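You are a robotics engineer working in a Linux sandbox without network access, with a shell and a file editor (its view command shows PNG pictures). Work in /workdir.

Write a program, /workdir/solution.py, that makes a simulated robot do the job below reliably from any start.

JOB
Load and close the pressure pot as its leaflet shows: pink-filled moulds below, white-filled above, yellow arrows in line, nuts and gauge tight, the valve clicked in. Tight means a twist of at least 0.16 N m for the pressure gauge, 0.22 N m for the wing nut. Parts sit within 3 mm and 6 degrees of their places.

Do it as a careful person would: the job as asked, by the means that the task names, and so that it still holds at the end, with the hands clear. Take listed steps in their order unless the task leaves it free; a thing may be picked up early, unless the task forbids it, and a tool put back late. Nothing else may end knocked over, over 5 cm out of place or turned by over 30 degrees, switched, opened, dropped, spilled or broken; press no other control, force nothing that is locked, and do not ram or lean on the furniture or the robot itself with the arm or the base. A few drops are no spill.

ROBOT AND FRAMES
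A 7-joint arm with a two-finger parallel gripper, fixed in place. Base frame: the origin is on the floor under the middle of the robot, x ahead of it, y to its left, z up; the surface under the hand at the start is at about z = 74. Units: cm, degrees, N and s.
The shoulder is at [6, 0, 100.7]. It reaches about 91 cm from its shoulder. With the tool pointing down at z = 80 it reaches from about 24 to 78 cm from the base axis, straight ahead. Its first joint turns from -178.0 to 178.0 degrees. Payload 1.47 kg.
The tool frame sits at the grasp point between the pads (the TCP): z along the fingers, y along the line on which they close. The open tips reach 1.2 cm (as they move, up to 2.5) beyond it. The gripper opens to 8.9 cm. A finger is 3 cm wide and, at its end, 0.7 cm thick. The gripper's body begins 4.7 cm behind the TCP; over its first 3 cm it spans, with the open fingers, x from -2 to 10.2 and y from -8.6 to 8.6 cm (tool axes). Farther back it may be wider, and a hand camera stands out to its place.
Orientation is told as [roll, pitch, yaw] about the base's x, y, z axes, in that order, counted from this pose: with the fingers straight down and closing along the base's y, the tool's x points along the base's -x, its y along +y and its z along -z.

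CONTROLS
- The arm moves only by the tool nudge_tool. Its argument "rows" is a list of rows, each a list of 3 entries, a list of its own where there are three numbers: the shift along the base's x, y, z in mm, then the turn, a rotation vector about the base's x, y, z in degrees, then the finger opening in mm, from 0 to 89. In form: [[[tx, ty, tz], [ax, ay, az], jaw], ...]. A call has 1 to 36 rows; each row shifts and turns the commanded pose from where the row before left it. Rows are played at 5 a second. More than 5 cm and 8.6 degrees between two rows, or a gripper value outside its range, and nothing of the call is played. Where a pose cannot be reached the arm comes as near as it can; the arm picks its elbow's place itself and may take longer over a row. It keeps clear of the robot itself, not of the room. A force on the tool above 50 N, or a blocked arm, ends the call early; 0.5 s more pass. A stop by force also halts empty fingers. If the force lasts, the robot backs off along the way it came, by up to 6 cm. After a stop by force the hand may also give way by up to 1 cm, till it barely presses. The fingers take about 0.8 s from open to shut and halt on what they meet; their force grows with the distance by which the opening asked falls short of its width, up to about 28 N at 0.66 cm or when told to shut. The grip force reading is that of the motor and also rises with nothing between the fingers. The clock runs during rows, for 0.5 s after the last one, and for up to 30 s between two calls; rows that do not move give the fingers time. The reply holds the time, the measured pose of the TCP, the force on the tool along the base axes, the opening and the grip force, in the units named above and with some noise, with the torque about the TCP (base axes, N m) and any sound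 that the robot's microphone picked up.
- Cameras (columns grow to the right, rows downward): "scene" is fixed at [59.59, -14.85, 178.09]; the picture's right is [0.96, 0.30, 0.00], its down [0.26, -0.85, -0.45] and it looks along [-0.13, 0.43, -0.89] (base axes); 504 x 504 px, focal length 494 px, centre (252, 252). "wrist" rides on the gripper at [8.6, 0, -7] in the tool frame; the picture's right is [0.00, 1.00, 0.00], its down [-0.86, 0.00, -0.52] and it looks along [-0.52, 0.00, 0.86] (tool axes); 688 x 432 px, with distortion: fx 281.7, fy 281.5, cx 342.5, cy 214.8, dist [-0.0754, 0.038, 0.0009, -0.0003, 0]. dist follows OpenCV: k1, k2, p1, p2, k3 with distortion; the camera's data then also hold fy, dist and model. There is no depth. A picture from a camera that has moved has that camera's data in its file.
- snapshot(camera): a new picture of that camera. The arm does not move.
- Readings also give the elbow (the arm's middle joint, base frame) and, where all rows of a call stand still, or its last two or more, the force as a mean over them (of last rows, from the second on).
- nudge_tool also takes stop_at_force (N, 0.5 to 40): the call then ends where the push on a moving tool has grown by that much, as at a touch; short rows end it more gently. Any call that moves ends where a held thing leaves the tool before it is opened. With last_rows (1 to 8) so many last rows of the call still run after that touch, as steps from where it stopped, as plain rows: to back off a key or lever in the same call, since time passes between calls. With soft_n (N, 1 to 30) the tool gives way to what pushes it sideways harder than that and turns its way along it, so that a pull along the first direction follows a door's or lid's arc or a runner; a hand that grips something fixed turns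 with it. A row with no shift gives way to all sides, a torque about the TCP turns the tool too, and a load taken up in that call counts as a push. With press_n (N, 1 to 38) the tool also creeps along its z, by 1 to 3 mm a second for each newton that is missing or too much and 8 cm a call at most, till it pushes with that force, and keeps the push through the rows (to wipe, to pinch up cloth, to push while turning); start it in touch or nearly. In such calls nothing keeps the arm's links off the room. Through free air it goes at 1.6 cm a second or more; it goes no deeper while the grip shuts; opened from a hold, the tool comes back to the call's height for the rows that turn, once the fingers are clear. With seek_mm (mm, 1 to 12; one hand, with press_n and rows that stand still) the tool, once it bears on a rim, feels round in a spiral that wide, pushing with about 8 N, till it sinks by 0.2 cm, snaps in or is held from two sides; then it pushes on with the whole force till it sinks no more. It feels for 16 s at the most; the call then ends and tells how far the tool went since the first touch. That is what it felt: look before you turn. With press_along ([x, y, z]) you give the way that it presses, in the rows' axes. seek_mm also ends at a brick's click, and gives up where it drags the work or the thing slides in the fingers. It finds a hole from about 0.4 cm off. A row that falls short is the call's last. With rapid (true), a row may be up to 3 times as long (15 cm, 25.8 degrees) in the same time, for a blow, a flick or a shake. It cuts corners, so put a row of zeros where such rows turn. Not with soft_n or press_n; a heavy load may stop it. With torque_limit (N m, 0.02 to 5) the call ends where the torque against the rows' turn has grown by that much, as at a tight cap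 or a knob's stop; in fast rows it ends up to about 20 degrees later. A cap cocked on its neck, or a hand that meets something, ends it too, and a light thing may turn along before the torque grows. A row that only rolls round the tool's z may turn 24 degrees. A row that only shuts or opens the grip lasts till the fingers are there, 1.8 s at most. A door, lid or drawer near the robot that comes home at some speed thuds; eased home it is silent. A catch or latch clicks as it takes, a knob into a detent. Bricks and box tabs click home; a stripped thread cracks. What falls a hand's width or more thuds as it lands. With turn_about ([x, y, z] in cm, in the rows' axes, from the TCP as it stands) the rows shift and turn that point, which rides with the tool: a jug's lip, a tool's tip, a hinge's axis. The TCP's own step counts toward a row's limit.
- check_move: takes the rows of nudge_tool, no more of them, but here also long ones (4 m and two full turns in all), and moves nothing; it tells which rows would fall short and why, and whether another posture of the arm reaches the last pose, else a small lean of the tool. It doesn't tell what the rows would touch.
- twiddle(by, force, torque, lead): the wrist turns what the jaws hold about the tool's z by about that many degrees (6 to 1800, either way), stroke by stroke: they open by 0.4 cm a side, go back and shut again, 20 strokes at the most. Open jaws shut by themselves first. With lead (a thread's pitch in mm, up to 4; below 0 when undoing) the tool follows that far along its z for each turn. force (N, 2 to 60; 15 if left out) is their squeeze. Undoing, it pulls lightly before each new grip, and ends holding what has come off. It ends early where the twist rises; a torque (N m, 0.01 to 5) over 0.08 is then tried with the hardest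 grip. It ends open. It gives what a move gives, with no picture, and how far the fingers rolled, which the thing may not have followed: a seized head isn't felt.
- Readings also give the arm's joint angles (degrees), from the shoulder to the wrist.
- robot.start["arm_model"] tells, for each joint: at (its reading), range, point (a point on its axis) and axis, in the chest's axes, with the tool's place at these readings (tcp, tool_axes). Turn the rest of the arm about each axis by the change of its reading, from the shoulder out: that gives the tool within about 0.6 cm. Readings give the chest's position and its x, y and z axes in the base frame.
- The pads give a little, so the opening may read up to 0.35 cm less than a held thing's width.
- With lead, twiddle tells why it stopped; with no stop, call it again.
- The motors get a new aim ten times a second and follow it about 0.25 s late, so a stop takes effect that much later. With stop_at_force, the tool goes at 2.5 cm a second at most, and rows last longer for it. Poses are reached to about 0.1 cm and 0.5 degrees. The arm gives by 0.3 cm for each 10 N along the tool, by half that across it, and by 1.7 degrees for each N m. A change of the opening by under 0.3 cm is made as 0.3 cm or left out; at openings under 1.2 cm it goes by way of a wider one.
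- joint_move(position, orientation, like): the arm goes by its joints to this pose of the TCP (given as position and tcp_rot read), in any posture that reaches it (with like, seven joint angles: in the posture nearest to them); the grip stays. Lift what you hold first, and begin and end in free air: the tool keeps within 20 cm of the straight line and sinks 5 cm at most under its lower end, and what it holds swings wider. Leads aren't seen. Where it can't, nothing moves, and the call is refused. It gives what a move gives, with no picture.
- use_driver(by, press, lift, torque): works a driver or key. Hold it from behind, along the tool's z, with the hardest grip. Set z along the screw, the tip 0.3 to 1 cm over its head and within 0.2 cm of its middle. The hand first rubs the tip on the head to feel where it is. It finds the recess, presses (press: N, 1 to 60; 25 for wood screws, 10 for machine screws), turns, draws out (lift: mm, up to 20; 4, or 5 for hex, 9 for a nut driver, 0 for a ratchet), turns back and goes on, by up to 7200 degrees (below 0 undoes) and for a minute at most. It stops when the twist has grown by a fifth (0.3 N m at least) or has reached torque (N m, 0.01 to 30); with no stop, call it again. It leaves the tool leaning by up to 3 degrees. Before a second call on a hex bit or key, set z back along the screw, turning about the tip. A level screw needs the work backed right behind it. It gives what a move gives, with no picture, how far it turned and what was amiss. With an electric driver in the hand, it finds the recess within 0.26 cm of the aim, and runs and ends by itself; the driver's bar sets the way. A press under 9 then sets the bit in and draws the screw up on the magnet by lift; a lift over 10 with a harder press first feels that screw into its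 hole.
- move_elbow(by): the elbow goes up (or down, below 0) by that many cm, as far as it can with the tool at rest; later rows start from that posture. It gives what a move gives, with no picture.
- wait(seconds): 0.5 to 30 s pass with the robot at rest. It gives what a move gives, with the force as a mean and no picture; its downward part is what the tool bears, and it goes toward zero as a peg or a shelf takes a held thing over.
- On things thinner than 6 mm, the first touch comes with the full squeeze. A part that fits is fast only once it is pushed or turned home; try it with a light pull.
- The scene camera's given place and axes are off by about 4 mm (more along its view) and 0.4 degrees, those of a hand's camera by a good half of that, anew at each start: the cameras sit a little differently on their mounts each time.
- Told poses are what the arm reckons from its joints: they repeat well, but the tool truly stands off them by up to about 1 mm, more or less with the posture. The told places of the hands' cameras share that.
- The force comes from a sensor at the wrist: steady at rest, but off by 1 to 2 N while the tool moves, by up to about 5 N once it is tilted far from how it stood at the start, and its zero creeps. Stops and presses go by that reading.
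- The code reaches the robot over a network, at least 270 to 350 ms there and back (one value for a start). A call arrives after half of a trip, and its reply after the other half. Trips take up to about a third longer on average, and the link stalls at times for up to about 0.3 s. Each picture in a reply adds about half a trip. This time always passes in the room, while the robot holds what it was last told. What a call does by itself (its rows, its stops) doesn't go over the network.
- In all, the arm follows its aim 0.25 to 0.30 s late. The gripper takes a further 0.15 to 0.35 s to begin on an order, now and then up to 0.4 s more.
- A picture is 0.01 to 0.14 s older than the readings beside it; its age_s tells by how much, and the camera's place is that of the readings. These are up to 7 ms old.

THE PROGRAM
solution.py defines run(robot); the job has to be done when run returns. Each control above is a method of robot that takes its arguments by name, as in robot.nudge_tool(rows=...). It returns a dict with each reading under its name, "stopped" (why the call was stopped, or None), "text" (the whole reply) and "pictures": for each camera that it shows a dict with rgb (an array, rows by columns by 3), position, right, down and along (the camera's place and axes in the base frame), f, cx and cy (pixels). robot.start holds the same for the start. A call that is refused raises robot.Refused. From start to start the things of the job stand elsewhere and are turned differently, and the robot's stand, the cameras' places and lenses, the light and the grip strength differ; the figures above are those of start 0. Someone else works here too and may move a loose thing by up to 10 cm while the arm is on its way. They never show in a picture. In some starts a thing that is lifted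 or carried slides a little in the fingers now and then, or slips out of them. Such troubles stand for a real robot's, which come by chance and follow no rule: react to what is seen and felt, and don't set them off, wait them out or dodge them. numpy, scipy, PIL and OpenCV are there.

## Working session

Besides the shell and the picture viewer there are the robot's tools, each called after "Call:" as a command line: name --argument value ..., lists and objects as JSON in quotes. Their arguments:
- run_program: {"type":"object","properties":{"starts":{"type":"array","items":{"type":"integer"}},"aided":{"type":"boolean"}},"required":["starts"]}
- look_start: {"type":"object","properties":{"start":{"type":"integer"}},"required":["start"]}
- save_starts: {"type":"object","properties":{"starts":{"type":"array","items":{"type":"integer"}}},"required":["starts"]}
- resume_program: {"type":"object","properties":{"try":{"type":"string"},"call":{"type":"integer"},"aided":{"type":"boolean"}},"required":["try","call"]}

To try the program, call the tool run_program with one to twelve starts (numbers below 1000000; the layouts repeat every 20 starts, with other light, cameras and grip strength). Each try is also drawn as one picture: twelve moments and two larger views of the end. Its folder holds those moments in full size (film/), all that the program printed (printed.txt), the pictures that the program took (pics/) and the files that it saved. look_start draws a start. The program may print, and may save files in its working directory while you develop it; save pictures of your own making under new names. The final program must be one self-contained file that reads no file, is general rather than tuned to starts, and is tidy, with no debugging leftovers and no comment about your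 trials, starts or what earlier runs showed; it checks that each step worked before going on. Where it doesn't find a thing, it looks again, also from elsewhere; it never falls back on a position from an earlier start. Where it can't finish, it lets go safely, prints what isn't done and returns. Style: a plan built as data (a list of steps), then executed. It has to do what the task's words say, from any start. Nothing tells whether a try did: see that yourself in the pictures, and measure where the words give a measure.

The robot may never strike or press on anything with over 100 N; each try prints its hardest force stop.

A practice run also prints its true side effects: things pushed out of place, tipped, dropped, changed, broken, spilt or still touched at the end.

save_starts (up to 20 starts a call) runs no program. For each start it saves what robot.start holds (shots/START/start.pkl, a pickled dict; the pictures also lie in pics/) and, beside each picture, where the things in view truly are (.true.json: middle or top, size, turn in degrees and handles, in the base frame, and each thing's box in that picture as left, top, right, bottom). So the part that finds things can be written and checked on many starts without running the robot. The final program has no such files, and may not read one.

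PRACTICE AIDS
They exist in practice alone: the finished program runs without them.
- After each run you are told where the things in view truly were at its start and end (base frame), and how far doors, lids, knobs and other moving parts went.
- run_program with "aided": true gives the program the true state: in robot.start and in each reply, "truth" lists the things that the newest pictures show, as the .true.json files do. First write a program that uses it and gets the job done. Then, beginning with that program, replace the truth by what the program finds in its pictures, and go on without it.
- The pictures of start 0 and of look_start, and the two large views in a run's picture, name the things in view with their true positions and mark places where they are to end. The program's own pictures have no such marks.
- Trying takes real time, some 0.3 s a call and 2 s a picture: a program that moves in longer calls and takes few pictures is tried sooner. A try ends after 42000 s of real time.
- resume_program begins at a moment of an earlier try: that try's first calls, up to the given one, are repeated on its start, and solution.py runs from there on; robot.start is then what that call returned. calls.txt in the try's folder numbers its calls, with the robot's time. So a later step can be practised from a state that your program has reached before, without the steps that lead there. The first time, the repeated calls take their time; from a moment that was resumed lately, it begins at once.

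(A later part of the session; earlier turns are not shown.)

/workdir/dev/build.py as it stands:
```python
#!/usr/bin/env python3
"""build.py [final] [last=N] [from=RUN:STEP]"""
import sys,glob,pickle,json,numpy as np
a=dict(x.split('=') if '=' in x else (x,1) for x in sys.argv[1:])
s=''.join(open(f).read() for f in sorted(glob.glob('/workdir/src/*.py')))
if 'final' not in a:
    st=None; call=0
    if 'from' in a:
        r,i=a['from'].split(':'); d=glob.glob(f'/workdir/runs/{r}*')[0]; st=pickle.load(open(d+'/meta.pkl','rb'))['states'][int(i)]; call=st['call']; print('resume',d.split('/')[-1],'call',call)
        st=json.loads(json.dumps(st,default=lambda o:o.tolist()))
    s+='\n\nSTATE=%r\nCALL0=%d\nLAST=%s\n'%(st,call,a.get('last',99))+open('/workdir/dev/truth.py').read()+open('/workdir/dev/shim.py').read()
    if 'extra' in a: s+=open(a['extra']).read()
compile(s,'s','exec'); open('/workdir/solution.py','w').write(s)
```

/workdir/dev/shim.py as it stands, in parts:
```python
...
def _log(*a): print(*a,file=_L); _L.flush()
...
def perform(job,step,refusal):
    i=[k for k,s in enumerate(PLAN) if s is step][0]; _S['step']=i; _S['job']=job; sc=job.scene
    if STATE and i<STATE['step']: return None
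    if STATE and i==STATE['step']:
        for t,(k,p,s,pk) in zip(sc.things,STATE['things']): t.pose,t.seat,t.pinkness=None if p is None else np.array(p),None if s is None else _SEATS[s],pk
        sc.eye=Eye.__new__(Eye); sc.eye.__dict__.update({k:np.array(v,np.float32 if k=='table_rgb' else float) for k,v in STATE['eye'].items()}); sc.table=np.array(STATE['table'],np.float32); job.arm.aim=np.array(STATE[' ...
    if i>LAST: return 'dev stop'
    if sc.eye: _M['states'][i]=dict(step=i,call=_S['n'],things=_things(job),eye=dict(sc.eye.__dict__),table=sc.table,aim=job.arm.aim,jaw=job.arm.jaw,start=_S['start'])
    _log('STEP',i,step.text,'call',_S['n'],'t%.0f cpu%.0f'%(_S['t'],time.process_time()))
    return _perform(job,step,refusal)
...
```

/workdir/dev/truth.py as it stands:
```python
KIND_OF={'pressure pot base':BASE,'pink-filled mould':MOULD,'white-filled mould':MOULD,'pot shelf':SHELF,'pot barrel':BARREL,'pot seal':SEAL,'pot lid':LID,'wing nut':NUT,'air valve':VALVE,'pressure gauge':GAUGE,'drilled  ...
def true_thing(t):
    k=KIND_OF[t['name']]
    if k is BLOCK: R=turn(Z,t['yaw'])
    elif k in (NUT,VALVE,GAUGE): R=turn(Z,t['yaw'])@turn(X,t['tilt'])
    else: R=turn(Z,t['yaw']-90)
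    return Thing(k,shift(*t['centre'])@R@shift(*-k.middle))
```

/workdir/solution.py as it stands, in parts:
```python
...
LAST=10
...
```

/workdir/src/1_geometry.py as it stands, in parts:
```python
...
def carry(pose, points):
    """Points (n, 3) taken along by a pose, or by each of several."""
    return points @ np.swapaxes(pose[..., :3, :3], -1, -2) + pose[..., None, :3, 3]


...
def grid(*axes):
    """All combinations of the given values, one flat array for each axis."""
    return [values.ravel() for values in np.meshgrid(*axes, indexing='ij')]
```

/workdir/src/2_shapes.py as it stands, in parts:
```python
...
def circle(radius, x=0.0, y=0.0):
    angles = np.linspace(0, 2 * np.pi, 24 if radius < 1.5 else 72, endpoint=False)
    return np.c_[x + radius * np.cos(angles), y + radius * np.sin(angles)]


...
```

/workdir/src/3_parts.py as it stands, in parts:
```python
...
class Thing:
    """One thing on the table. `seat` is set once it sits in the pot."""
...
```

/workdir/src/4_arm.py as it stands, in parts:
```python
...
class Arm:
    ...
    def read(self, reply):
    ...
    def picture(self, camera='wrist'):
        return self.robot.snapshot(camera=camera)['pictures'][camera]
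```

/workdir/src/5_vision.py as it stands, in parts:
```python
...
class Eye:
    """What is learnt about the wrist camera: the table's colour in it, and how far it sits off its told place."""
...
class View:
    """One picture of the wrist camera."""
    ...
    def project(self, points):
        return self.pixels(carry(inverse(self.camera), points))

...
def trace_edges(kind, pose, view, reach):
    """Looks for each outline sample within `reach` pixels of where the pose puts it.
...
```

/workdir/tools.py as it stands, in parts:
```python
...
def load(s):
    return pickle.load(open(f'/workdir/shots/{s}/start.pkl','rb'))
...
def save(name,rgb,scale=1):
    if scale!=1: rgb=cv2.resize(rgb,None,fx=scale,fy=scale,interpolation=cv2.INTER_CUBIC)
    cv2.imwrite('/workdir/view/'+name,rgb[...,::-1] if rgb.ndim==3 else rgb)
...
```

Call:
run_program --starts '[0]' --aided true

```text
start 0: the program ran to its end; ended at 443 s after 242 calls; force stops 0; side effects: none; picture: runs/015_start0/film.png
truly, at the start (base frame, cm): pressure pot base middle [47.8, 49.3, 79.4], turned 135.0 degrees; pot shelf middle [17.4, 48.1, 76.9], turned -46.0 degrees; pink-filled mould middle [23.3, 36.2, 74.8], turned -40.0 degrees; pink-filled mould middle [40.7, 33.2, 74.8], turned 52.0 degrees; white-filled mould middle [34.1, 26.1, 74.8], turned -42.0 degrees; white-filled mould middle [34.3, 39.7, 74.8], turned -16.0 degrees; pot barrel middle [33.2, 63.6, 77.7], turned 42.0 degrees; pot seal middle [16.2, 77.1, 74.5], turned 152.0 degrees; pot lid middle [50.1, 17.0, 75.4], turned -136.0 degrees; pressure gauge middle [62.6, 42.8, 75.8], turned -6.0 degrees; air valve middle [75.5, 40.7, 75.1], turned -19.0 degrees; wing nut middle [63.9, -2.7, 74.8],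 turned 30.0 degrees; wing nut middle [72.8, 27.5, 74.8], turned 137.0 degrees; wing nut middle [60.5, 3.6, 74.8], turned 104.0 degrees; wing nut middle [77.7, 22.8, 74.8], turned 2.0 degrees; drilled block middle [61.2, 32.9, 74.9], turned -45.0 degrees
truly, at the end (base frame, cm): pressure pot base middle [47.8, 49.3, 79.4], turned 135.0 degrees; pot barrel middle [47.3, 48.9, 78.9], turned 116.0 degrees; pot seal middle [47.3, 49.0, 82.5], turned 105.0 degrees; pot lid middle [47.3, 48.9, 84.5], turned 135.0 degrees; pressure gauge middle [62.6, 42.8, 75.8], turned -6.0 degrees; air valve middle [75.5, 40.7, 75.1], turned -19.0 degrees; wing nut middle [63.9, -2.7, 74.8], turned 30.0 degrees; wing nut middle [72.8, 27.5, 74.8], turned 137.0 degrees; wing nut middle [60.5, 3.6, 74.8], turned 104.0 degrees; wing nut middle [77.7, 22.8, 74.8], turned 2.0 degrees; pressure pot leaflet middle [60.1, 72.0, 87.3], turned -40.0 degrees; drilled block middle [61.2, 32.9, 74.9], turned -45.0 degrees
Stopped: dev stop. Not done: put a wing nut on its stud; run the wing ['2:the mould has moved']
```

```bash
cd /workdir; grep -v "^   c" runs/015_start0/log.txt | grep -v "^ > \(locate\|next_carry\|lower\|let_go\|pick\)" | cut -c1-170
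```

```text
STEP 0 find the parts call 0 t0 cpu0
 > search_table
 = search_table missing []
STEP 1 measure the base call 12 t15 cpu16
 = locate (48.10 49.25 79.40) pink0.00 err(0.30 -0.05 0.00 0.45)
  fit#4 calibrate base [16, 18, 20, 22, 24] s0.98 n3150 d(-0.27 -0.08 -0.02) (-0.1 0.0 -0.0) err(0.04 -0.13 -0.02 0.44)
STEP 2 put a pink-filled mould on the base call 24 t52 cpu19
 = locate (40.74 33.14 74.81) pink1.00 err(0.04 -0.06 0.01 0.14)
 = next_carry cost6.7 w3.9 final1 tilt 0>0
  fit#9 pick mould [31] s0.00 n188 d(0.00 0.00 0.00) (0.0 0.0 0.0) err(-2.96 6.34 0.01 -2.86)
!! TROUBLE the mould has moved
 > recover
 = locate (43.71 26.74 74.81) pink1.00 err(0.01 -0.06 0.01 0.00)
 = next_carry cost7.2 w3.9 final1 tilt 0>0
  fit#16 pick mould [43] s0.60 n188 d(0.05 0.03 0.00) (0.0 0.0 -0.1) err(0.06 -0.03 0.01 -0.12)
  fit#17 sight mould [49] s0.54 n168 d(-0.03 -0.19 -0.16) (0.1 0.0 1.5) err(-0.10 -0.18 -0.17 2.13)
 > fit_in mould
  fit#18 sight mould [53] s0.53 n167 d(0.07 0.02 -0.03) (0.7 0.4 -0.9) err(-0.05 -0.03 -0.26 0.80)
  fit#19 track_pot base [53] s0.81 n313 d(0.01 0.06 0.00) (-0.0 -0.0 -0.2) err(0.05 -0.06 -0.02 0.28)
 = lower -0.11
  fit#20 track_pot base [61, 63] s0.98 n1057 d(-0.01 -0.03 0.00) (-0.0 0.0 0.2) err(0.04 -0.10 -0.02 0.43)
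  fit#21 inspect mould [61, 63] s0.80 n376 d(0.08 -0.17 0.08) (-3.3 4.3 -0.2) err(0.07 -0.16 -0.12 0.21)
STEP 3 put a pink-filled mould on the base call 63 t120 cpu21
 = locate (23.36 36.04 74.81) pink1.00 err(0.06 -0.16 0.01 0.13)
 = next_carry cost6.6 w3.9 final1 tilt 0>0
  fit#25 pick mould [69] s0.60 n188 d(0.07 -0.01 0.00) (0.0 0.0 -0.2) err(0.13 -0.17 0.01 -0.10)
  fit#26 sight mould [75] s0.48 n154 d(-0.06 0.05 -0.10) (-0.3 0.3 -0.0) err(0.02 -0.06 -0.07 -0.05)
 > fit_in mould
  fit#27 sight mould [79] s0.48 n154 d(0.09 -0.08 0.08) (0.5 -0.1 0.6) err(0.09 -0.09 -0.05 0.21)
  fit#28 track_pot base [79] s0.90 n287 d(0.04 -0.05 0.00) (0.0 0.0 0.1) err(0.08 -0.14 -0.02 0.49)
 = lower 0.10
  fit#29 track_pot base [88, 90] s0.98 n812 d(-0.04 -0.00 0.00) (-0.0 0.0 -0.0) err(0.04 -0.15 -0.02 0.45)
  fit#30 inspect mould [88, 90] s0.67 n376 d(-0.07 -0.09 -0.12) (-5.2 4.6 0.3) err(0.05 -0.12 -0.12 1.01)
STEP 4 stand the shelf over them call 90 t171 cpu22
 = locate (17.46 47.97 76.85) pink0.00 err(0.06 -0.13 -0.05 -0.15)
 = next_carry cost3.4 w1.2 final1 tilt 0>0
  fit#31 pick shelf [95] s0.87 n409 d(0.00 0.01 0.00) (0.0 0.0 0.0) err(0.06 -0.12 -0.05 -0.13)
  fit#32 sight shelf [101] s0.83 n342 d(-0.03 0.00 0.04) (0.0 -0.1 -0.1) err(0.06 -0.05 -0.06 -0.26)
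 > fit_in shelf
  fit#33 sight shelf [105] s0.71 n340 d(0.11 -0.09 -0.01) (-0.2 0.0 0.1) err(0.09 -0.11 -0.06 -0.46)
  fit#34 track_pot base [105] s0.98 n97 d(0.01 0.01 0.00) (-0.0 -0.0 -0.0) err(0.05 -0.14 -0.02 0.42)
 = lower 0.13
  fit#35 track_pot base [112, 114] s0.97 n258 d(-0.00 0.00 0.00) (0.0 -0.0 0.1) err(0.05 -0.14 -0.02 0.49)
  fit#36 inspect shelf [112, 114] s0.77 n940 d(0.02 0.01 -0.09) (-0.4 0.1 0.1) err(0.06 -0.10 -0.11 -0.34)
STEP 5 put a white-filled mould on the shelf call 114 t217 cpu23
 = locate (34.28 39.57 74.81) pink0.07 err(-0.02 -0.13 0.01 0.89)
 = next_carry cost7.0 w3.9 final1 tilt 0>0
  fit#38 pick mould [121] s0.75 n188 d(-0.02 0.03 0.00) (0.0 0.0 0.6) err(-0.04 -0.11 0.01 1.49)
  fit#39 sight mould [127] s0.65 n164 d(0.05 -0.01 -0.18) (-0.5 0.2 0.1) err(0.16 -0.06 -0.08 1.48)
 > fit_in mould
  fit#40 sight mould [131] s0.60 n164 d(-0.05 0.04 0.09) (0.3 0.5 0.2) err(0.06 -0.15 -0.03 1.68)
  fit#41 track_pot shelf [131] s0.60 n326 d(0.01 -0.01 0.00) (-0.0 0.0 0.1) err(0.03 -0.18 -0.15 -0.43)
 = lower 0.05
  fit#42 track_pot shelf [139, 141] s0.70 n712 d(-0.00 0.05 0.00) (-0.0 -0.0 -0.1) err(0.03 -0.13 -0.15 -0.50)
  fit#43 inspect mould [139, 141] s0.79 n376 d(-0.06 -0.08 -0.10) (-5.5 5.2 -0.8) err(-0.05 -0.19 -0.14 0.86)
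STEP 6 put a white-filled mould on the shelf call 141 t265 cpu24
 = locate (34.14 26.09 74.81) pink0.00 err(0.04 -0.01 0.01 0.06)
 = next_carry cost7.0 w3.9 final1 tilt 0>0
  fit#45 pick mould [147] s0.80 n188 d(0.13 -0.16 0.00) (0.0 0.0 0.5) err(0.17 -0.17 0.01 0.58)
  fit#46 sight mould [153] s0.79 n170 d(-0.20 0.22 -0.19) (0.5 0.3 0.4) err(-0.03 0.01 -0.19 0.89)
 > fit_in mould
  fit#47 sight mould [157] s0.76 n169 d(0.01 0.01 0.01) (0.4 -0.1 0.3) err(0.03 0.03 -0.15 1.96)
  fit#48 track_pot shelf [157] s0.57 n118 d(-0.01 0.10 0.00) (-0.0 0.0 0.3) err(0.02 -0.03 -0.15 -0.20)
 = lower -0.11
  fit#49 track_pot shelf [165, 167] s0.59 n492 d(0.05 -0.08 0.00) (0.0 -0.0 -0.2) err(0.07 -0.12 -0.15 -0.42)
  fit#50 inspect mould [165, 167] s0.74 n376 d(0.07 -0.24 0.08) (-7.2 5.2 -0.6) err(0.05 -0.22 -0.12 1.29)
STEP 7 make room round the pot call 167 t308 cpu25
STEP 8 put the barrel on call 167 t308 cpu26
 = locate (33.27 63.51 77.75) pink0.00 err(0.07 -0.09 0.05 0.00)
 = next_carry cost3.7 w0.7 final1 tilt 0>0
  fit#52 pick barrel [172] s0.65 n277 d(-0.01 0.03 0.00) (0.0 0.0 0.8) err(0.06 -0.05 0.05 0.00)
  fit#53 sight barrel [178] s0.77 n209 d(-0.02 -0.07 -0.11) (-0.3 0.3 0.0) err(0.09 -0.07 -0.05 0.00)
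 > fit_in barrel
  fit#54 sight barrel [182] s0.74 n209 d(-0.03 -0.10 -0.02) (-0.1 -0.3 0.0) err(0.02 -0.10 -0.00 0.00)
  fit#55 track_pot base [182] s0.83 n111 d(-0.02 -0.00 0.00) (-0.0 -0.0 -0.0) err(0.03 -0.14 -0.02 0.45)
 = lower 0.09
  fit#56 track_pot base [190, 192] s0.87 n252 d(0.01 -0.01 0.00) (0.0 -0.0 0.0) err(0.04 -0.15 -0.02 0.47)
  fit#57 inspect barrel [190, 192] s0.71 n370 d(-0.02 -0.03 -0.05) (0.1 -0.0 1.0) err(0.11 -0.16 0.02 0.00)
STEP 9 put the seal on the barrel call 192 t357 cpu27
 = locate (16.30 77.01 74.54) pink0.00 err(0.10 -0.09 0.04 0.00)
 = next_carry cost4.5 w1.4 final1 tilt 0>0
  fit#58 pick seal [198] s0.81 n214 d(-0.00 -0.01 0.00) (0.0 0.0 0.2) err(0.10 -0.10 0.04 0.00)
  fit#59 sight seal [204] s0.62 n141 d(0.10 -0.06 -0.01) (-0.0 -0.1 -0.4) err(0.05 -0.07 -0.05 0.00)
 > fit_in seal
  fit#60 sight seal [208] s0.65 n141 d(0.01 -0.01 0.02) (-0.1 0.0 -0.2) err(0.06 -0.08 -0.06 0.00)
  fit#61 track_pot base [208] s0.78 n68 d(-0.00 0.05 0.00) (0.0 0.0 0.1) err(0.04 -0.10 -0.02 0.56)
 = lower 0.08
  fit#62 track_pot base [215, 217] s0.94 n176 d(-0.00 -0.03 0.00) (-0.0 0.0 -0.1) err(0.04 -0.13 -0.02 0.48)
  fit#63 inspect seal [215, 217] s0.94 n576 d(0.01 0.02 -0.19) (-0.7 0.2 -1.0) err(0.08 -0.10 -0.14 0.00)
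STEP 10 put the lid on with the arrows in line call 217 t399 cpu29
 = locate (50.18 16.89 75.40) pink0.00 err(0.08 -0.11 0.00 -0.12)
 = next_carry cost3.4 w2.4 final1 tilt 0>0
  fit#65 pick lid [223] s0.98 n291 d(-0.00 -0.01 0.00) (0.0 0.0 -0.0) err(0.08 -0.12 0.00 -0.14)
  fit#66 sight lid [229] s0.93 n237 d(-0.07 -0.13 -0.00) (0.2 -0.3 -0.1) err(0.02 -0.05 0.01 -0.30)
 > fit_in lid
  fit#67 sight lid [233] s0.94 n234 d(0.11 -0.02 0.02) (0.1 -0.2 0.0) err(0.07 -0.05 -0.04 0.42)
  fit#68 track_pot base [233] s0.00 n0 d(0.00 0.00 0.00) (0.0 -0.0 -0.0) err(0.04 -0.13 -0.02 0.48)
 = lower 0.13
  fit#69 track_pot base [240, 242] s0.00 n0 d(0.00 0.00 0.00) (0.0 -0.0 -0.0) err(0.04 -0.13 -0.02 0.48)
  fit#70 inspect lid [240, 242] s0.95 n716 d(0.02 0.03 -0.11) (-0.1 -0.1 -0.1) err(0.08 -0.12 -0.06 0.35)
Stopped: dev stop. Not done: put a wing nut on its stud; run the wing nut down; put a wing nut on its stud; run the wing nut down; put a wing nut on its stud; run the win
```

```bash
cd /workdir; python3 - <<'E'
s=open('dev/shim.py').read()
s=s.replace("    if i>LAST: return 'dev stop'\n","").replace("    _log('STEP'","    if i>LAST: return 'dev stop'\n    _log('STEP'")
open('dev/shim.py','w').write(s)
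E
cat > dev/lg <<'E'
#!/bin/bash
# lg RUN FROM TO [calls]: log of steps FROM..TO
f=$(ls -d /workdir/runs/$1* | head -1)/log.txt
awk -v a=$2 -v b=$3 '/^STEP/{s=$2} s>=a&&s<=b' $f | ( [ -n "$4" ] && cat || grep -v "^   c" ) | grep -v "^ > \(locate\|next_carry\|lower\|let_go\|pick\|search_table\|relocation\)" | sed -E "s/'stop_at_force': /sf/; s/'torque_limit': /tl/; s/stopped in row ([0-9]+): the force on the tool changed.*/STOPF\1/; s/stopped in row ([0-9]+): the torque.*/STOPT\1/; s/-0\.0+([ )])/0\1/g; s/([ (])0\.0+([ )])/\10\2/g; s/([ (])0\.0+([ )])/\10\2/g; s/wing nut/nut/; s/([ (-])0\./\1./g" | cut -c1-190
E
chmod +x dev/lg; dev/build.py
```

```text
(no output)
```

Call:
run_program --starts '[0,7]' --aided true

```text
start 0: the program ran to its end; ended at 569 s after 309 calls; force stops 0; side effects: none; picture: runs/016_start0/film.png
truly, at the start (base frame, cm): pressure pot base middle [47.8, 49.3, 79.4], turned 135.0 degrees; pot shelf middle [17.4, 48.1, 76.9], turned -46.0 degrees; pink-filled mould middle [23.3, 36.2, 74.8], turned -40.0 degrees; pink-filled mould middle [40.7, 33.2, 74.8], turned 52.0 degrees; white-filled mould middle [34.1, 26.1, 74.8], turned -42.0 degrees; white-filled mould middle [34.3, 39.7, 74.8], turned -16.0 degrees; pot barrel middle [33.2, 63.6, 77.7], turned 42.0 degrees; pot seal middle [16.2, 77.1, 74.5], turned 152.0 degrees; pot lid middle [50.1, 17.0, 75.4], turned -136.0 degrees; pressure gauge middle [62.6, 42.8, 75.8], turned -6.0 degrees; air valve middle [75.5, 40.7, 75.1], turned -19.0 degrees; wing nut middle [63.9, -2.7, 74.8], turned 30.0 degrees; wing nut middle [72.8, 27.5, 74.8], turned 137.0 degrees; wing nut middle [60.5, 3.6, 74.8], turned 104.0 degrees; wing nut middle [77.7, 22.8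, 74.8], turned 2.0 degrees; drilled block middle [61.2, 32.9, 74.9], turned -45.0 degrees
truly, at the end (base frame, cm): pressure pot base middle [47.8, 49.3, 79.4], turned 135.0 degrees; pot shelf middle [47.4, 48.8, 78.7], turned 135.0 degrees; pink-filled mould middle [49.7, 51.2, 76.6], turned 135.0 degrees; pink-filled mould middle [45.1, 46.5, 76.6], turned 135.0 degrees; white-filled mould middle [45.2, 46.4, 79.6], turned -46.0 degrees; pot barrel middle [47.4, 48.9, 78.9], turned 115.0 degrees; pot seal middle [47.5, 48.8, 82.5], turned 105.0 degrees; pot lid middle [47.4, 48.9, 84.5], turned 135.0 degrees; pressure gauge middle [62.6, 42.8, 75.8], turned -6.0 degrees; air valve middle [75.5, 40.7, 75.1], turned -19.0 degrees; wing nut middle [63.9, -2.7, 74.8], turned 30.0 degrees; wing nut middle [59.1, 20.6, 74.8], turned -39.0 degrees; wing nut middle [60.5, 3.6, 74.8], turned 104.0 degrees; wing nut middle [77.7, 22.8, 74.8], turned 2.0 degrees; drilled block middle [61.2, 32.9, 74.9], turned -45.0 degrees
Stopped: the fingers did not close properly on the wing nut. Not done: ['5:the mould has moved', '11:the fingers did not close properly on the wing nut', '11:the fingers did not close properly on the wing nut', '11:the fingers did not close properly on the wing nut']

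start 7: the program ran to its end; ended at 822 s after 417 calls; force stops 0; side effects: none; picture: runs/016_start7/film.png
truly, at the start (base frame, cm): pressure pot base middle [59.7, 41.8, 79.4], turned 40.0 degrees; pot shelf middle [27.3, 44.1, 76.9], turned 53.0 degrees; pink-filled mould middle [32.3, 29.4, 74.8], turned 172.0 degrees; pink-filled mould middle [49.8, 30.2, 74.8], turned 128.0 degrees; white-filled mould middle [43.1, 20.5, 74.8], turned 32.0 degrees; white-filled mould middle [37.9, 35.9, 74.8], turned -42.0 degrees; pot barrel middle [42.5, 57.8, 77.7], turned -124.0 degrees; pot seal middle [18.7, 66.3, 74.5], turned -45.0 degrees; pot lid middle [60.1, 14.4, 75.4], turned 42.0 degrees; pressure gauge middle [87.4, 15.2, 75.8], turned -104.0 degrees; air valve middle [62.4, -2.8, 75.1], turned -168.0 degrees; wing nut middle [75.3, -5.7, 74.8], turned 15.0 degrees; wing nut middle [80.9, 26.8, 74.8], turned -66.0 degrees; wing nut middle [73.5, 7.4, 74.8], turned 46.0 degrees; wing nut middle [69.3, 1.2, 74.8], turned -92.0 degrees
truly, at the end (base frame, cm): pressure pot base middle [59.7, 41.9, 79.4], turned 40.0 degrees; pot shelf middle [59.4, 42.3, 78.7], turned -140.0 degrees; pink-filled mould middle [61.4, 39.8, 76.6], turned 40.0 degrees; pot barrel middle [59.5, 42.3, 79.0], turned -143.0 degrees; pot seal middle [59.5, 42.3, 82.7], turned -79.0 degrees; pot lid middle [59.4, 42.3, 84.7], turned 41.0 degrees; pressure gauge middle [87.4, 15.2, 75.8], turned -104.0 degrees; air valve middle [62.4, -2.8, 75.1], turned -168.0 degrees; wing nut middle [75.3, -5.7, 74.8], turned 15.0 degrees; wing nut middle [69.1, 42.9, 84.8], turned -50.0 degrees; wing nut middle [24.0, 54.1, 74.7], turned -17.0 degrees; wing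 nut middle [69.3, 1.2, 74.8], turned -92.0 degrees
Stopped: the fingers did not close properly on the wing nut. Not done: ['13:the wing nut has moved', '13:the wing nut has moved', '13:the fingers did not close properly on the wing nut']
```

```bash
cd /workdir; dev/lg 016_start0 11 11 | head -22; echo; dev/lg 016_start7 8 10 | grep "lower\|feel\|inspect"; dev/lg 016_start7 11 11 | head -30;  dev/lg 016_start7 12 12 c | (head -14; echo ...; tail -16)
```

```text
STEP 11 put a nut on its stud call 242 t446 cpu31
 = locate (72.85 27.39 74.80) pink0.00 err(.05 -.11 0 -.18)
 = next_carry cost13.3 w3.8 final0 tilt 20>20
  fit#69 pick nut [248] s0.63 n106 d(-.02 -.02 0) (0 0 .6) err(.04 -.14 0 .46)
  fit#70 sight nut [254] s0.64 n91 d(-.03 -.21 -.20) (5.0 -6.2 1.3) err(-.04 -.20 -.19 3.10)
 > set_down
  fit#71 sight nut [258] s0.66 n88 d(.13 -.08 .03) (1.9 1.2 -2.3) err(-.09 -.02 -.12 .83)
 = lower -.14
 = locate (62.33 16.78 74.80) pink0.00 err(.13 -.22 0 -1.88)
 = next_carry cost9.2 w3.8 final0 tilt 60>30
  fit#74 pick nut [271] s0.43 n106 d(-.11 .11 0) (0 0 2.9) err(.01 -.11 0 1.05)
!! TROUBLE the fingers did not close properly on the nut
 > recover
 = locate (61.01 17.30 74.80) pink0.00 err(.11 -.10 0 -.18)
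 = next_carry cost9.6 w3.8 final0 tilt 60>30
  fit#77 pick nut [287] s0.47 n106 d(-.10 -.03 0) (0 0 4.2) err(0 -.13 0 4.03)
!! TROUBLE the fingers did not close properly on the nut
 > recover
  fit#78 gone nut [298] s0.40 n114 d(-.23 .01 -.01) (0 0 -3.1) err(.15 -.03 -.01 -6.20)
 = locate (59.74 19.23 74.80) pink0.00 err(.04 -.07 0 .85)
 = next_carry cost9.7 w3.8 final0 tilt 60>30
  fit#80 pick nut [303] s0.53 n106 d(-.01 -.03 0) (0 0 3.3) err(.03 -.10 0 4.11)

 = lower .11
  fit#47 inspect barrel [176, 178] s0.59 n323 d(.03 .02 -.07) (-.6 .1 -.2) err(-.07 .07 .01 0)
 = lower .02
  fit#53 inspect seal [201, 203] s1.00 n576 d(.04 -.01 -.07) (-.1 -.1 0) err(-.01 .05 -.08 0)
 = lower .09
  fit#62 inspect lid [226, 228] s0.92 n716 d(.03 -.01 -.04) (-.1 -.1 0) err(-.04 -.05 -.03 .07)
STEP 11 put a nut on its stud call 228 t429 cpu30
  fit#63 gone gauge [230] s0.20 n190 d(.07 -.05 -.02) (0 0 0) err(-.46 -.26 .03 0)
 = locate (80.79 26.78 74.80) pink0.00 err(-.11 -.02 0 -1.12)
 = next_carry cost10.1 w3.8 final0 tilt 60>30
  fit#65 pick nut [234] s0.70 n106 d(-.03 .04 0) (0 0 .2) err(-.14 .02 0 -.93)
  fit#66 sight nut [240] s0.70 n90 d(.13 .10 -.18) (0 1.1 .4) err(-.02 -.04 -.19 -.52)
 > set_down
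  fit#67 sight nut [244] s0.29 n92 d(-.08 .03 -.05) (.9 1.9 -.2) err(.13 -.08 -.01 -.24)
 = lower .04
 = locate (25.74 54.15 75.10) pink0.00 err(-.06 .05 0 .88)
 = next_carry cost4.3 w1.6 final1 tilt 15>15
  fit#68 pick nut [256] s0.52 n112 d(-.01 -.05 0) (0 0 -.4) err(-.08 0 0 .45)
  fit#69 sight nut [262] s0.34 n89 d(-.05 .01 -.13) (3.9 -2.5 -.5) err(-.03 -.08 -.11 -.09)
 > fit_in nut
  fit#70 sight nut [266] s0.09 n93 d(.16 .10 -.06) (.6 -.8 .4) err(.08 -.01 -.01 .49)
  fit#71 track_pot lid [266] s0.88 n112 d(-.02 .08 0) (0 0 -.1) err(-.12 -.04 -.07 .06)
 = lower .09
  fit#72 track_pot lid [273, 275] s0.87 n508 d(0 .01 0) (0 0 0) err(-.12 -.03 -.07 .09)
  fit#73 inspect nut [273, 275] s0.22 n228 d(.08 .02 -.45) (.6 1.9 12.8) err(0 0 -.38 12.94)
STEP 12 run the nut down call 275 t513 cpu33
 > turn_nut nut
   c276 515s joint  > (68.65 42.78 89.63) F(-.3 -.4 .1) Tz0.00 w8.87  
   c277 516s nudge 1r (0 0 0) 0° j50  > (68.66 42.77 89.66) F(-.6 -.4 .1) Tz0.00 w4.99  
   c278 518s nudge 1r (.3 -.2 -7.2) 0° j50  > (68.77 42.69 88.92) F(0 -.4 0) Tz-.01 w4.99  
   c279 520s nudge 6r (-.8 .6 -22.8) 0° j50 {sf8} > (68.70 42.80 86.67) F(-.6 -.4 .1) Tz-.01 w4.99  
   c280 522s nudge 1r (0 0 0) 0° j22  > (68.67 42.81 86.67) F(-.5 -.4 .1) Tz-.01 w2.20  
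   c281 524s nudge 7r (0 0 0) 127° j22 {tl0.15} > (68.59 42.92 86.64) F(-.7 -.1 -.1) Tz-.02 w2.20  
   c282 527s nudge 1r (0 0 0) 0° j50  > (68.64 42.76 86.67) F(-.6 -.2 .2) Tz-.01 w4.99  
   c283 530s nudge 10r (0 0 0) 209° j50  > (68.67 42.83 86.64) F(-.4 -.1 .1) Tz-.02 w4.99  
   c284 532s nudge 1r (0 0 0) 0° j22  > (68.64 42.84 86.62) F(-.5 -.4 .1) Tz-.01 w2.20  
   c285 534s nudge 10r (0 0 0) 209° j22 {tl0.15} > (68.64 42.81 86.68) F(.4 .9 1.0) Tz0.01 w2.23  
   c286 536s nudge 1r (0 0 0) 0° j50  > (68.63 42.79 86.65) F(-.5 -.3 .1) Tz-.01 w4.99  
   c287 539s nudge 10r (0 0 0) 209° j50  > (68.65 42.83 86.63) F(0 -.6 -.1) Tz0.01 w4.99  
...
```

```bash
cd /workdir; dev/lg 016_start7 12 12 c | grep "tl0\|= turn" | cut -c1-130 | tail -9; dev/lg 016_start7 13 13 | head -24;  dev/lg 016_start0 11 11 c | sed -n '/cost9.2/,/TROUBLE/p' | cut -c1-150
```

```text
   c313 600s nudge 10r (0 0 0) 209° j22 {tl0.15} > (68.67 42.81 86.70) F(.4 1.0 .8) Tz0.01 w2.23  
   c317 609s nudge 10r (0 0 0) 209° j22 {tl0.15} > (68.67 42.78 86.64) F(.2 1.0 1.2) Tz0.02 w2.17  
   c321 618s nudge 10r (0 0 0) 209° j22 {tl0.15} > (68.68 42.83 86.61) F(-.1 .5 1.3) Tz0.02 w2.20  
   c325 635s nudge 36r (0 0 0) 107° j22 {tl0.08} > (68.71 42.75 86.63) F(.7 -1.7 .2) Tz0.02 w2.23  
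   c326 642s nudge 34r (0 0 0) 102° j22 {tl0.08} > (68.69 42.85 86.67) F(.5 1.0 1.7) Tz0.02 w2.23  
   c330 659s nudge 36r (0 0 0) 107° j22 {tl0.08} > (68.72 42.74 86.64) F(.9 -2.6 0) Tz0.03 w2.29  
   c331 670s nudge 34r (0 0 0) 102° j22 {tl0.08} > (68.74 42.73 86.62) F(1.5 .6 -.2) Tz0.03 w2.20  
   c335 679s nudge 36r (0 0 0) 107° j22 {tl0.08} > (68.74 42.91 86.68) F(.7 .6 -.6) Tz-.01 w2.20 STOPT13
 = turn_nut (np.float64(2262.281570110813), np.float64(.008749438300625748))
STEP 13 put a nut on its stud call 338 t684 cpu33
  fit#75 gone nut [342] s0.26 n110 d(.04 -.08 0) (0 0 4.9) err(-.43 -.26 0 5.80)
 = locate (73.36 7.40 74.80) pink0.00 err(-.14 0 0 -.37)
 = next_carry cost11.8 w3.8 final0 tilt 0>0
  fit#77 pick nut [346] s0.45 n110 d(.14 .02 0) (0 0 -3.8) err(-.01 .02 0 -4.16)
  fit#78 sight nut [352] s0.61 n97 d(.50 -.61 -.76) (1.3 .5 .6) err(.33 -.61 -.72 2.54)
 > set_down
  fit#79 sight nut [356] s0.51 n100 d(-.05 -.12 -.13) (3.9 -2.2 -.7) err(-.42 -.80 -.86 2.41)
 = lower -.18
 = locate (25.76 52.65 74.80) pink0.00 err(-.04 -.35 .10 -15.31)
 = next_carry cost11.7 w3.8 final0 tilt 0>0
  fit#80 pick nut [368] s0.23 n112 d(-.22 .41 0) (0 0 3.4) err(-.27 .06 .10 -11.91)
!! TROUBLE the nut has moved
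 > recover
 = locate (25.77 52.63 74.80) pink0.00 err(-.03 -.37 .10 -16.24)
 = next_carry cost11.7 w3.8 final0 tilt 0>0
  fit#81 pick nut [378] s0.19 n110 d(.05 .37 0) (0 0 .2) err(.02 0 .10 -16.07)
!! TROUBLE the nut has moved
 > recover
 = locate (25.75 52.62 74.80) pink0.00 err(-.05 -.38 .10 -15.52)
 = next_carry cost11.7 w3.8 final0 tilt 0>0
  fit#82 pick nut [388] s0.26 n112 d(-.24 .41 0) (0 0 2.6) err(-.28 .04 .10 -12.87)
  fit#83 sight nut [394] s0.16 n88 d(.07 .17 -.28) (-1.2 .8 .5) err(.01 -.24 -.12 -15.56)
 > set_down
 = next_carry cost9.2 w3.8 final0 tilt 60>30
   c267 488s nudge 3r (0 0 39.2) 0° j89  > (58.75 15.85 85.97) F(-.7 0 -.6) Tz-.02 w8.89  
   c268 492s joint  > (62.94 14.95 85.99) F(-.3 .6 .2) Tz-.02 w8.89  
   c269 493s nudge 1r (0 0 0) 0° j50  > (62.91 14.95 85.95) F(-.3 .4 .2) Tz-.04 w5.02  
   c270 497s nudge 4r (0 0 -69.8) 0° j50 {sf12} > (62.93 14.95 78.98) F(-.2 .6 .1) Tz-.01 w5.02  
  fit#74 pick nut [271] s0.43 n106 d(-.11 .11 0) (0 0 2.9) err(.01 -.11 0 1.05)
   c272 498s nudge 1r (-.5 .3 -6.6) 0° j50  > (62.78 15.02 78.30) F(-.2 .4 .1) Tz-.02 w5.02  
   c273 501s nudge 6r (1.0 -.4 -16.2) 0° j50 {sf6} > (62.91 14.97 76.71) F(-.6 .4 -.3) Tz-.06 w5.02  
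   c274 503s nudge 1r (0 0 0) 0° j0  > (62.96 14.94 76.71) F(-.1 .6 0) Tz0.00 w0.99  
   c275 504s wait {'seconds': .5} > (62.96 14.94 76.70) F(-.1 .5 0) Tz-.01 w0.99  
!! TROUBLE the fingers did not close properly on the nut
```

```bash
cd /workdir; cat > dev/meta.py <<'E'
import glob,pickle
exec(open('/workdir/dev/truth.py').read())
KINDS={k.name:k for k in list(globals().values()) if isinstance(k,Kind)}
class Run:
    def __init__(s,name):
        s.d=sorted(glob.glob(f'/workdir/runs/{name}*'))[0]; s.M=pickle.load(open(s.d+'/meta.pkl','rb')); s.fits=s.M['fits']
        s.eye=Eye.__new__(Eye); s.eye.__dict__.update(s.M['eye'])
    def view(s,n):
        p=dict(s.M['pics'][n]); p['rgb']=cv2.imread(f'{s.d}/pics/{n:03d}_wrist.png')[...,::-1].copy(); return View(p,s.eye,p['w'])
    def truth(s,n,kind=None): return [true_thing(t) for t in s.M['pics'][n]['truth'] if t['name'] in KIND_OF and (kind is None or KIND_OF[t['name']] is kind)]
    def show(s,i,r=110,k=4,dots=True,j=0,kind=None,pose=None,gain=1.3):
        f=s.fits[i]; v=s.view(f['pics'][j]); kind=kind or KINDS[f['kind']]; pose=f['fit'][0] if pose is None else pose
        im=crop(overlay(v,[(kind,pose)] if dots else [],gain,k),v,Thing(kind,pose).middle,r,k).copy(); cv2.putText(im,'%d %s'%(i,f['who']),(3,14),0,.5,(255,255,0),1); return im
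def overlay(view,items,gain=1.3,k=2):
    im=cv2.resize(np.clip(view.picture['rgb']*gain,0,255).astype(np.uint8),None,fx=k,fy=k,interpolation=cv2.INTER_CUBIC)
    for kind,pose in items:
        P,f,n,w=trace_edges(kind,pose,view,2)
        if not len(P): continue
        u=view.project(carry(pose,P)); m=np.abs(((u-f)*n).sum(1))
        for a,b,c in zip(u,w,m): cv2.circle(im,tuple(np.round((a+.5)*k-.5).astype(int).tolist()),1 if k>2 else 0,(0,255,0) if b>.5 and c<1.2 else (255,0,0),-1)
    return im
def crop(im,view,point,r,k=2):
    x,y=((view.project(np.array([point]))[0]+.5)*k).astype(int); im=cv2.copyMakeBorder(im,r,r,r,r,cv2.BORDER_CONSTANT); return im[max(y,0):y+2*r,max(x,0):x+2*r]
E
dev/v <<'E'
exec(open('dev/meta.py').read())
A=Run('016_start0'); B=Run('016_start7')
ims=[A.show(i,150,3) for i in (69,70,74,77)]+[B.show(i,150,3) for i in (65,66,68,69,70)]+[B.show(73,150,5,j=j) for j in (0,1)]+[B.show(70,150,3,False)]
T.save('a.png',T.grid(ims,4))
E
```

```text
[ WARN:0@0.355] global loadsave.cpp:275 findDecoder imread_('/workdir/runs/016_start0/pics/248_wrist.png'): can't open/read file: check file path/integrity
Traceback (most recent call last):
  File "/tmp/v_3571.py", line 6, in <module>
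    ims=[A.show(i,150,3) for i in (69,70,74,77)]+[B.show(i,150,3) for i in (65,66,68,69,70)]+[B.show(73,150,5,j=j) for j in (0,1)]+[B.show(70,150,3,False)]
         ~~~~~~^^^^^^^^^
  File "<string>", line 12, in show
  File "<string>", line 9, in view
TypeError: 'NoneType' object is not subscriptable
```

View /workdir/view/a.png

```text
The path /workdir/view/a.png does not exist. Please provide a valid path.
```

```bash
cd /workdir; ls runs/016_start0/pics | grep png | tr '\n' ' '; ls runs/016_start7/pics | grep -c png; ls -la runs/016_start7
```

```text
000_scene.png 000_wrist.png 002_wrist.png 005_wrist.png 007_wrist.png 009_wrist.png 012_wrist.png 014_wrist.png 017_wrist.png 019_wrist.png 022_wrist.png 024_wrist.png 027_wrist.png 030_wrist.png 034_wrist.png 039_wrist.png 046_wrist.png 052_wrist.png 062_wrist.png 065_wrist.png 067_wrist.png 072_wrist.png 079_wrist.png 085_wrist.png 095_wrist.png 098_wrist.png 100_wrist.png 104_wrist.png 110_wrist.png 116_wrist.png 124_wrist.png 126_wrist.png 129_wrist.png 134_wrist.png 141_wrist.png 143_wrist.png 147_wrist.png 154_wrist.png 159_wrist.png 168_wrist.png 170_wrist.png 172_wrist.png 177_wrist.png 183_wrist.png 188_wrist.png 196_wrist.png 199_wrist.png 201_wrist.png 204_wrist.png 211_wrist.png 215_wrist.png 224_wrist.png 226_wrist.png 228_wrist.png 233_wrist.png 239_wrist.png 243_wrist.png 251_wrist.png 253_wrist.png 255_wrist.png 260_wrist.png 266_wrist.png 270_wrist.png 278_wrist.png 280_wrist.png 282_wrist.png 286_wrist.png 293_wrist.png 297_wrist.png 306_wrist.png 311_wrist.png 323_wrist.png 328_wrist.png 340_wrist.png 345_wrist.png 86
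total 1924
drwxr-xr-x  4 agent agent    4096 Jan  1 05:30 .
drwxr-xr-x 28 agent agent    4096 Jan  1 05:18 ..
-rw-r--r--  1 agent agent    9182 Jan  1  1970 calls.txt
drwxr-xr-x  2 agent agent    4096 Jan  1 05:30 film
-rw-r--r--  1 agent agent 1018236 Jan  1  1970 film.png
-rw-r--r--  1 agent agent   45850 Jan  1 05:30 log.txt
-rw-r--r--  1 agent agent  768128 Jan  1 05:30 meta.pkl
drwxr-xr-x  2 agent agent   12288 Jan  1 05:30 pics
-rw-r--r--  1 agent agent     187 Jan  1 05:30 printed.txt
-rw-r--r--  1 agent agent   85636 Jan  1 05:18 solution.py
```

```bash
cd /workdir; python3 - <<'E'
s=open('dev/meta.py').read()
s=s.replace("        s.eye=Eye","        s.files=dict(zip(sorted(s.M['pics'])[::-1],sorted(glob.glob(s.d+'/pics/*_wrist.png'),key=lambda f:int(f.split('/')[-1].split('_')[0]))[::-1]))\n        s.eye=Eye").replace("f'{s.d}/pics/{n:03d}_wrist.png'","s.files[n]")
open('dev/meta.py','w').write(s)
E
dev/v <<'E'
exec(open('dev/meta.py').read())
A=Run('016_start0'); B=Run('016_start7')
ims=[A.show(i,150,3) for i in (69,70,74)]+[B.show(i,150,3) for i in (66,68,69,70,78)]+[B.show(73,150,5,j=j) for j in (0,1)]+[B.show(70,150,3,False),B.show(80,150,3)]
T.save('a.png',T.grid(ims,4))
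E
```

```text
(no output)
```

View /workdir/view/a.png

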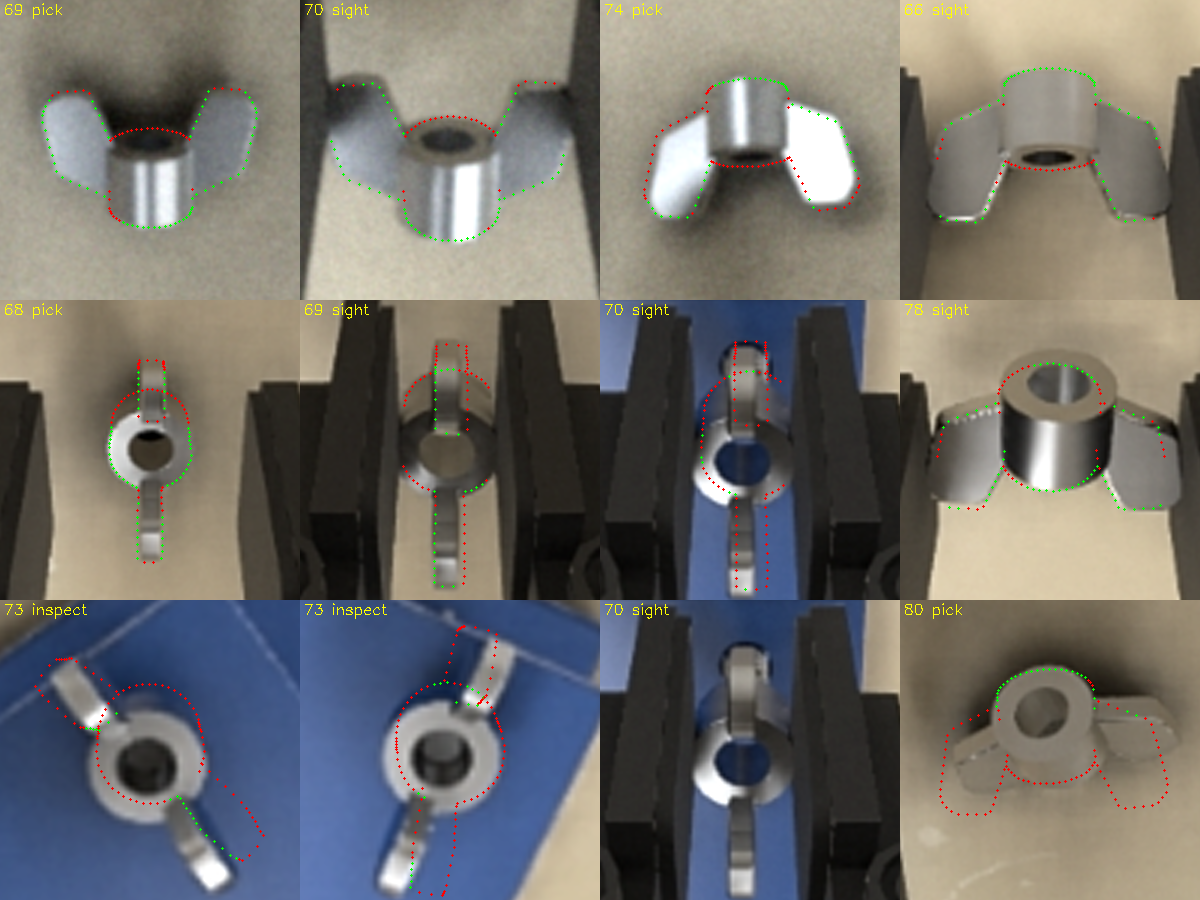

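```bash
cd /workdir; dev/v <<'E'
exec(open('dev/meta.py').read())
A=Run('016_start0'); B=Run('016_start7')
print({(tuple(t['size']),t['tilt']) for s in range(20) for t in T.truth(s) if t['name']=='wing nut'})
def ortho(v,pose,ex,ey,o,half=2.4,ppc=85):
    u=np.arange(-half*ppc,half*ppc)/ppc; U,V=np.meshgrid(u,-u[int(.7*ppc):-int(.7*ppc)]); P=carry(pose,(np.array(o)+U[...,None]*ex+V[...,None]*ey).reshape(-1,3))
    uv=v.project(P).reshape(U.shape+(2,)).astype(np.float32); im=np.clip(cv2.remap(v.picture['rgb'],uv,None,cv2.INTER_CUBIC)*1.3,0,255).astype(np.uint8)
    for a in np.arange(-2,2.1,.5):
        for b in np.arange(-1.5,1.6,.5): cv2.circle(im,(int((half+a)*ppc),int((half-.7-b)*ppc)),1 if a and b else 2,(0,255,0),-1)
    return im
ims=[]
for R,i in ((A,69),(A,74),(A,77),(B,65),(B,66),(B,77)):
    f=R.fits[i]; v=R.view(f['pics'][0]); p=f['fit'][0]; s=np.sign(p[2,1]); ims.append(ortho(v,p,X,Z,(0,.2*s,1)))
T.save('a.png',T.grid(ims,3))
for n in (271,272,273,274): 
    if n in A.M['calls']: print(n,A.M['calls'][n][2]['joint angles'],A.M['calls'][n][2]['tcp_rot'],A.M['calls'][n][2]['gripper_force'])
print([t for t in A.M['pics'][271]['truth'] if t['name']=='wing nut'])
E
```

```text
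{((3.8, 1.6, 2.2), 90)}
272 [-5.6, 55.4, 2.0, 77.5, 52.8, 83.1, -136.2] [0.1, 60.1, -72.7] 0.1
273 [-5.6, 57.2, 2.1, 77.0, 52.9, 81.9, -136.8] [-0.1, 59.8, -73.3] 0.0
274 [-5.5, 57.1, 2.0, 76.9, 52.8, 81.8, -136.8] [0.0, 59.6, -73.2] 28.0
[{'name': 'wing nut', 'centre': [63.9, -2.7, 74.8], 'size': [3.8, 1.6, 2.2], 'yaw': 30.0, 'tilt': 90, 'foot_top_z': [74.0, 75.6]}, {'name': 'wing nut', 'centre': [62.2, 17.0, 74.8], 'size': [3.8, 1.6, 2.2], 'yaw': 19.0, 'tilt': 90, 'foot_top_z': [73.4, 76.1]}, {'name': 'wing nut', 'centre': [60.5, 3.6, 74.8], 'size': [3.8, 1.6, 2.2], 'yaw': 104.0, 'tilt': 90, 'foot_top_z': [74.0, 75.6]}, {'name': 'wing nut', 'centre': [77.7, 22.8, 74.8], 'size': [3.8, 1.6, 2.2], 'yaw': 2.0, 'tilt': 90, 'foot_top_z': [74.0, 75.6]}]
```

View /workdir/view/a.png

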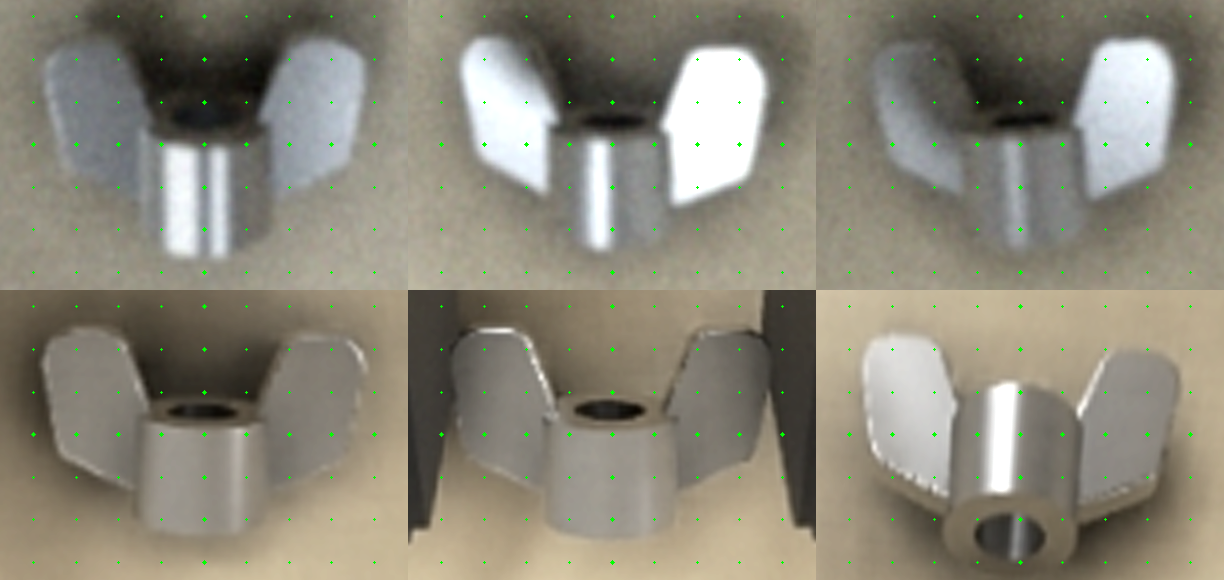

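```bash
cd /workdir; dev/v <<'E'
exec(open('dev/meta.py').read())
A=Run('015_start0'); B=Run('016_start7')
I=[i for i,f in enumerate(B.fits) if f['kind']=='mould' and f['who']!='gone'][:4]
ims=[A.show(16,200,2),A.show(18,200,2),A.show(21,200,3),B.show(I[0],200,2),B.show(I[2],200,2),B.show(I[3],200,3,j=1)]
T.save('a.png',T.grid(ims,3))
E
```

```text
(no output)
```

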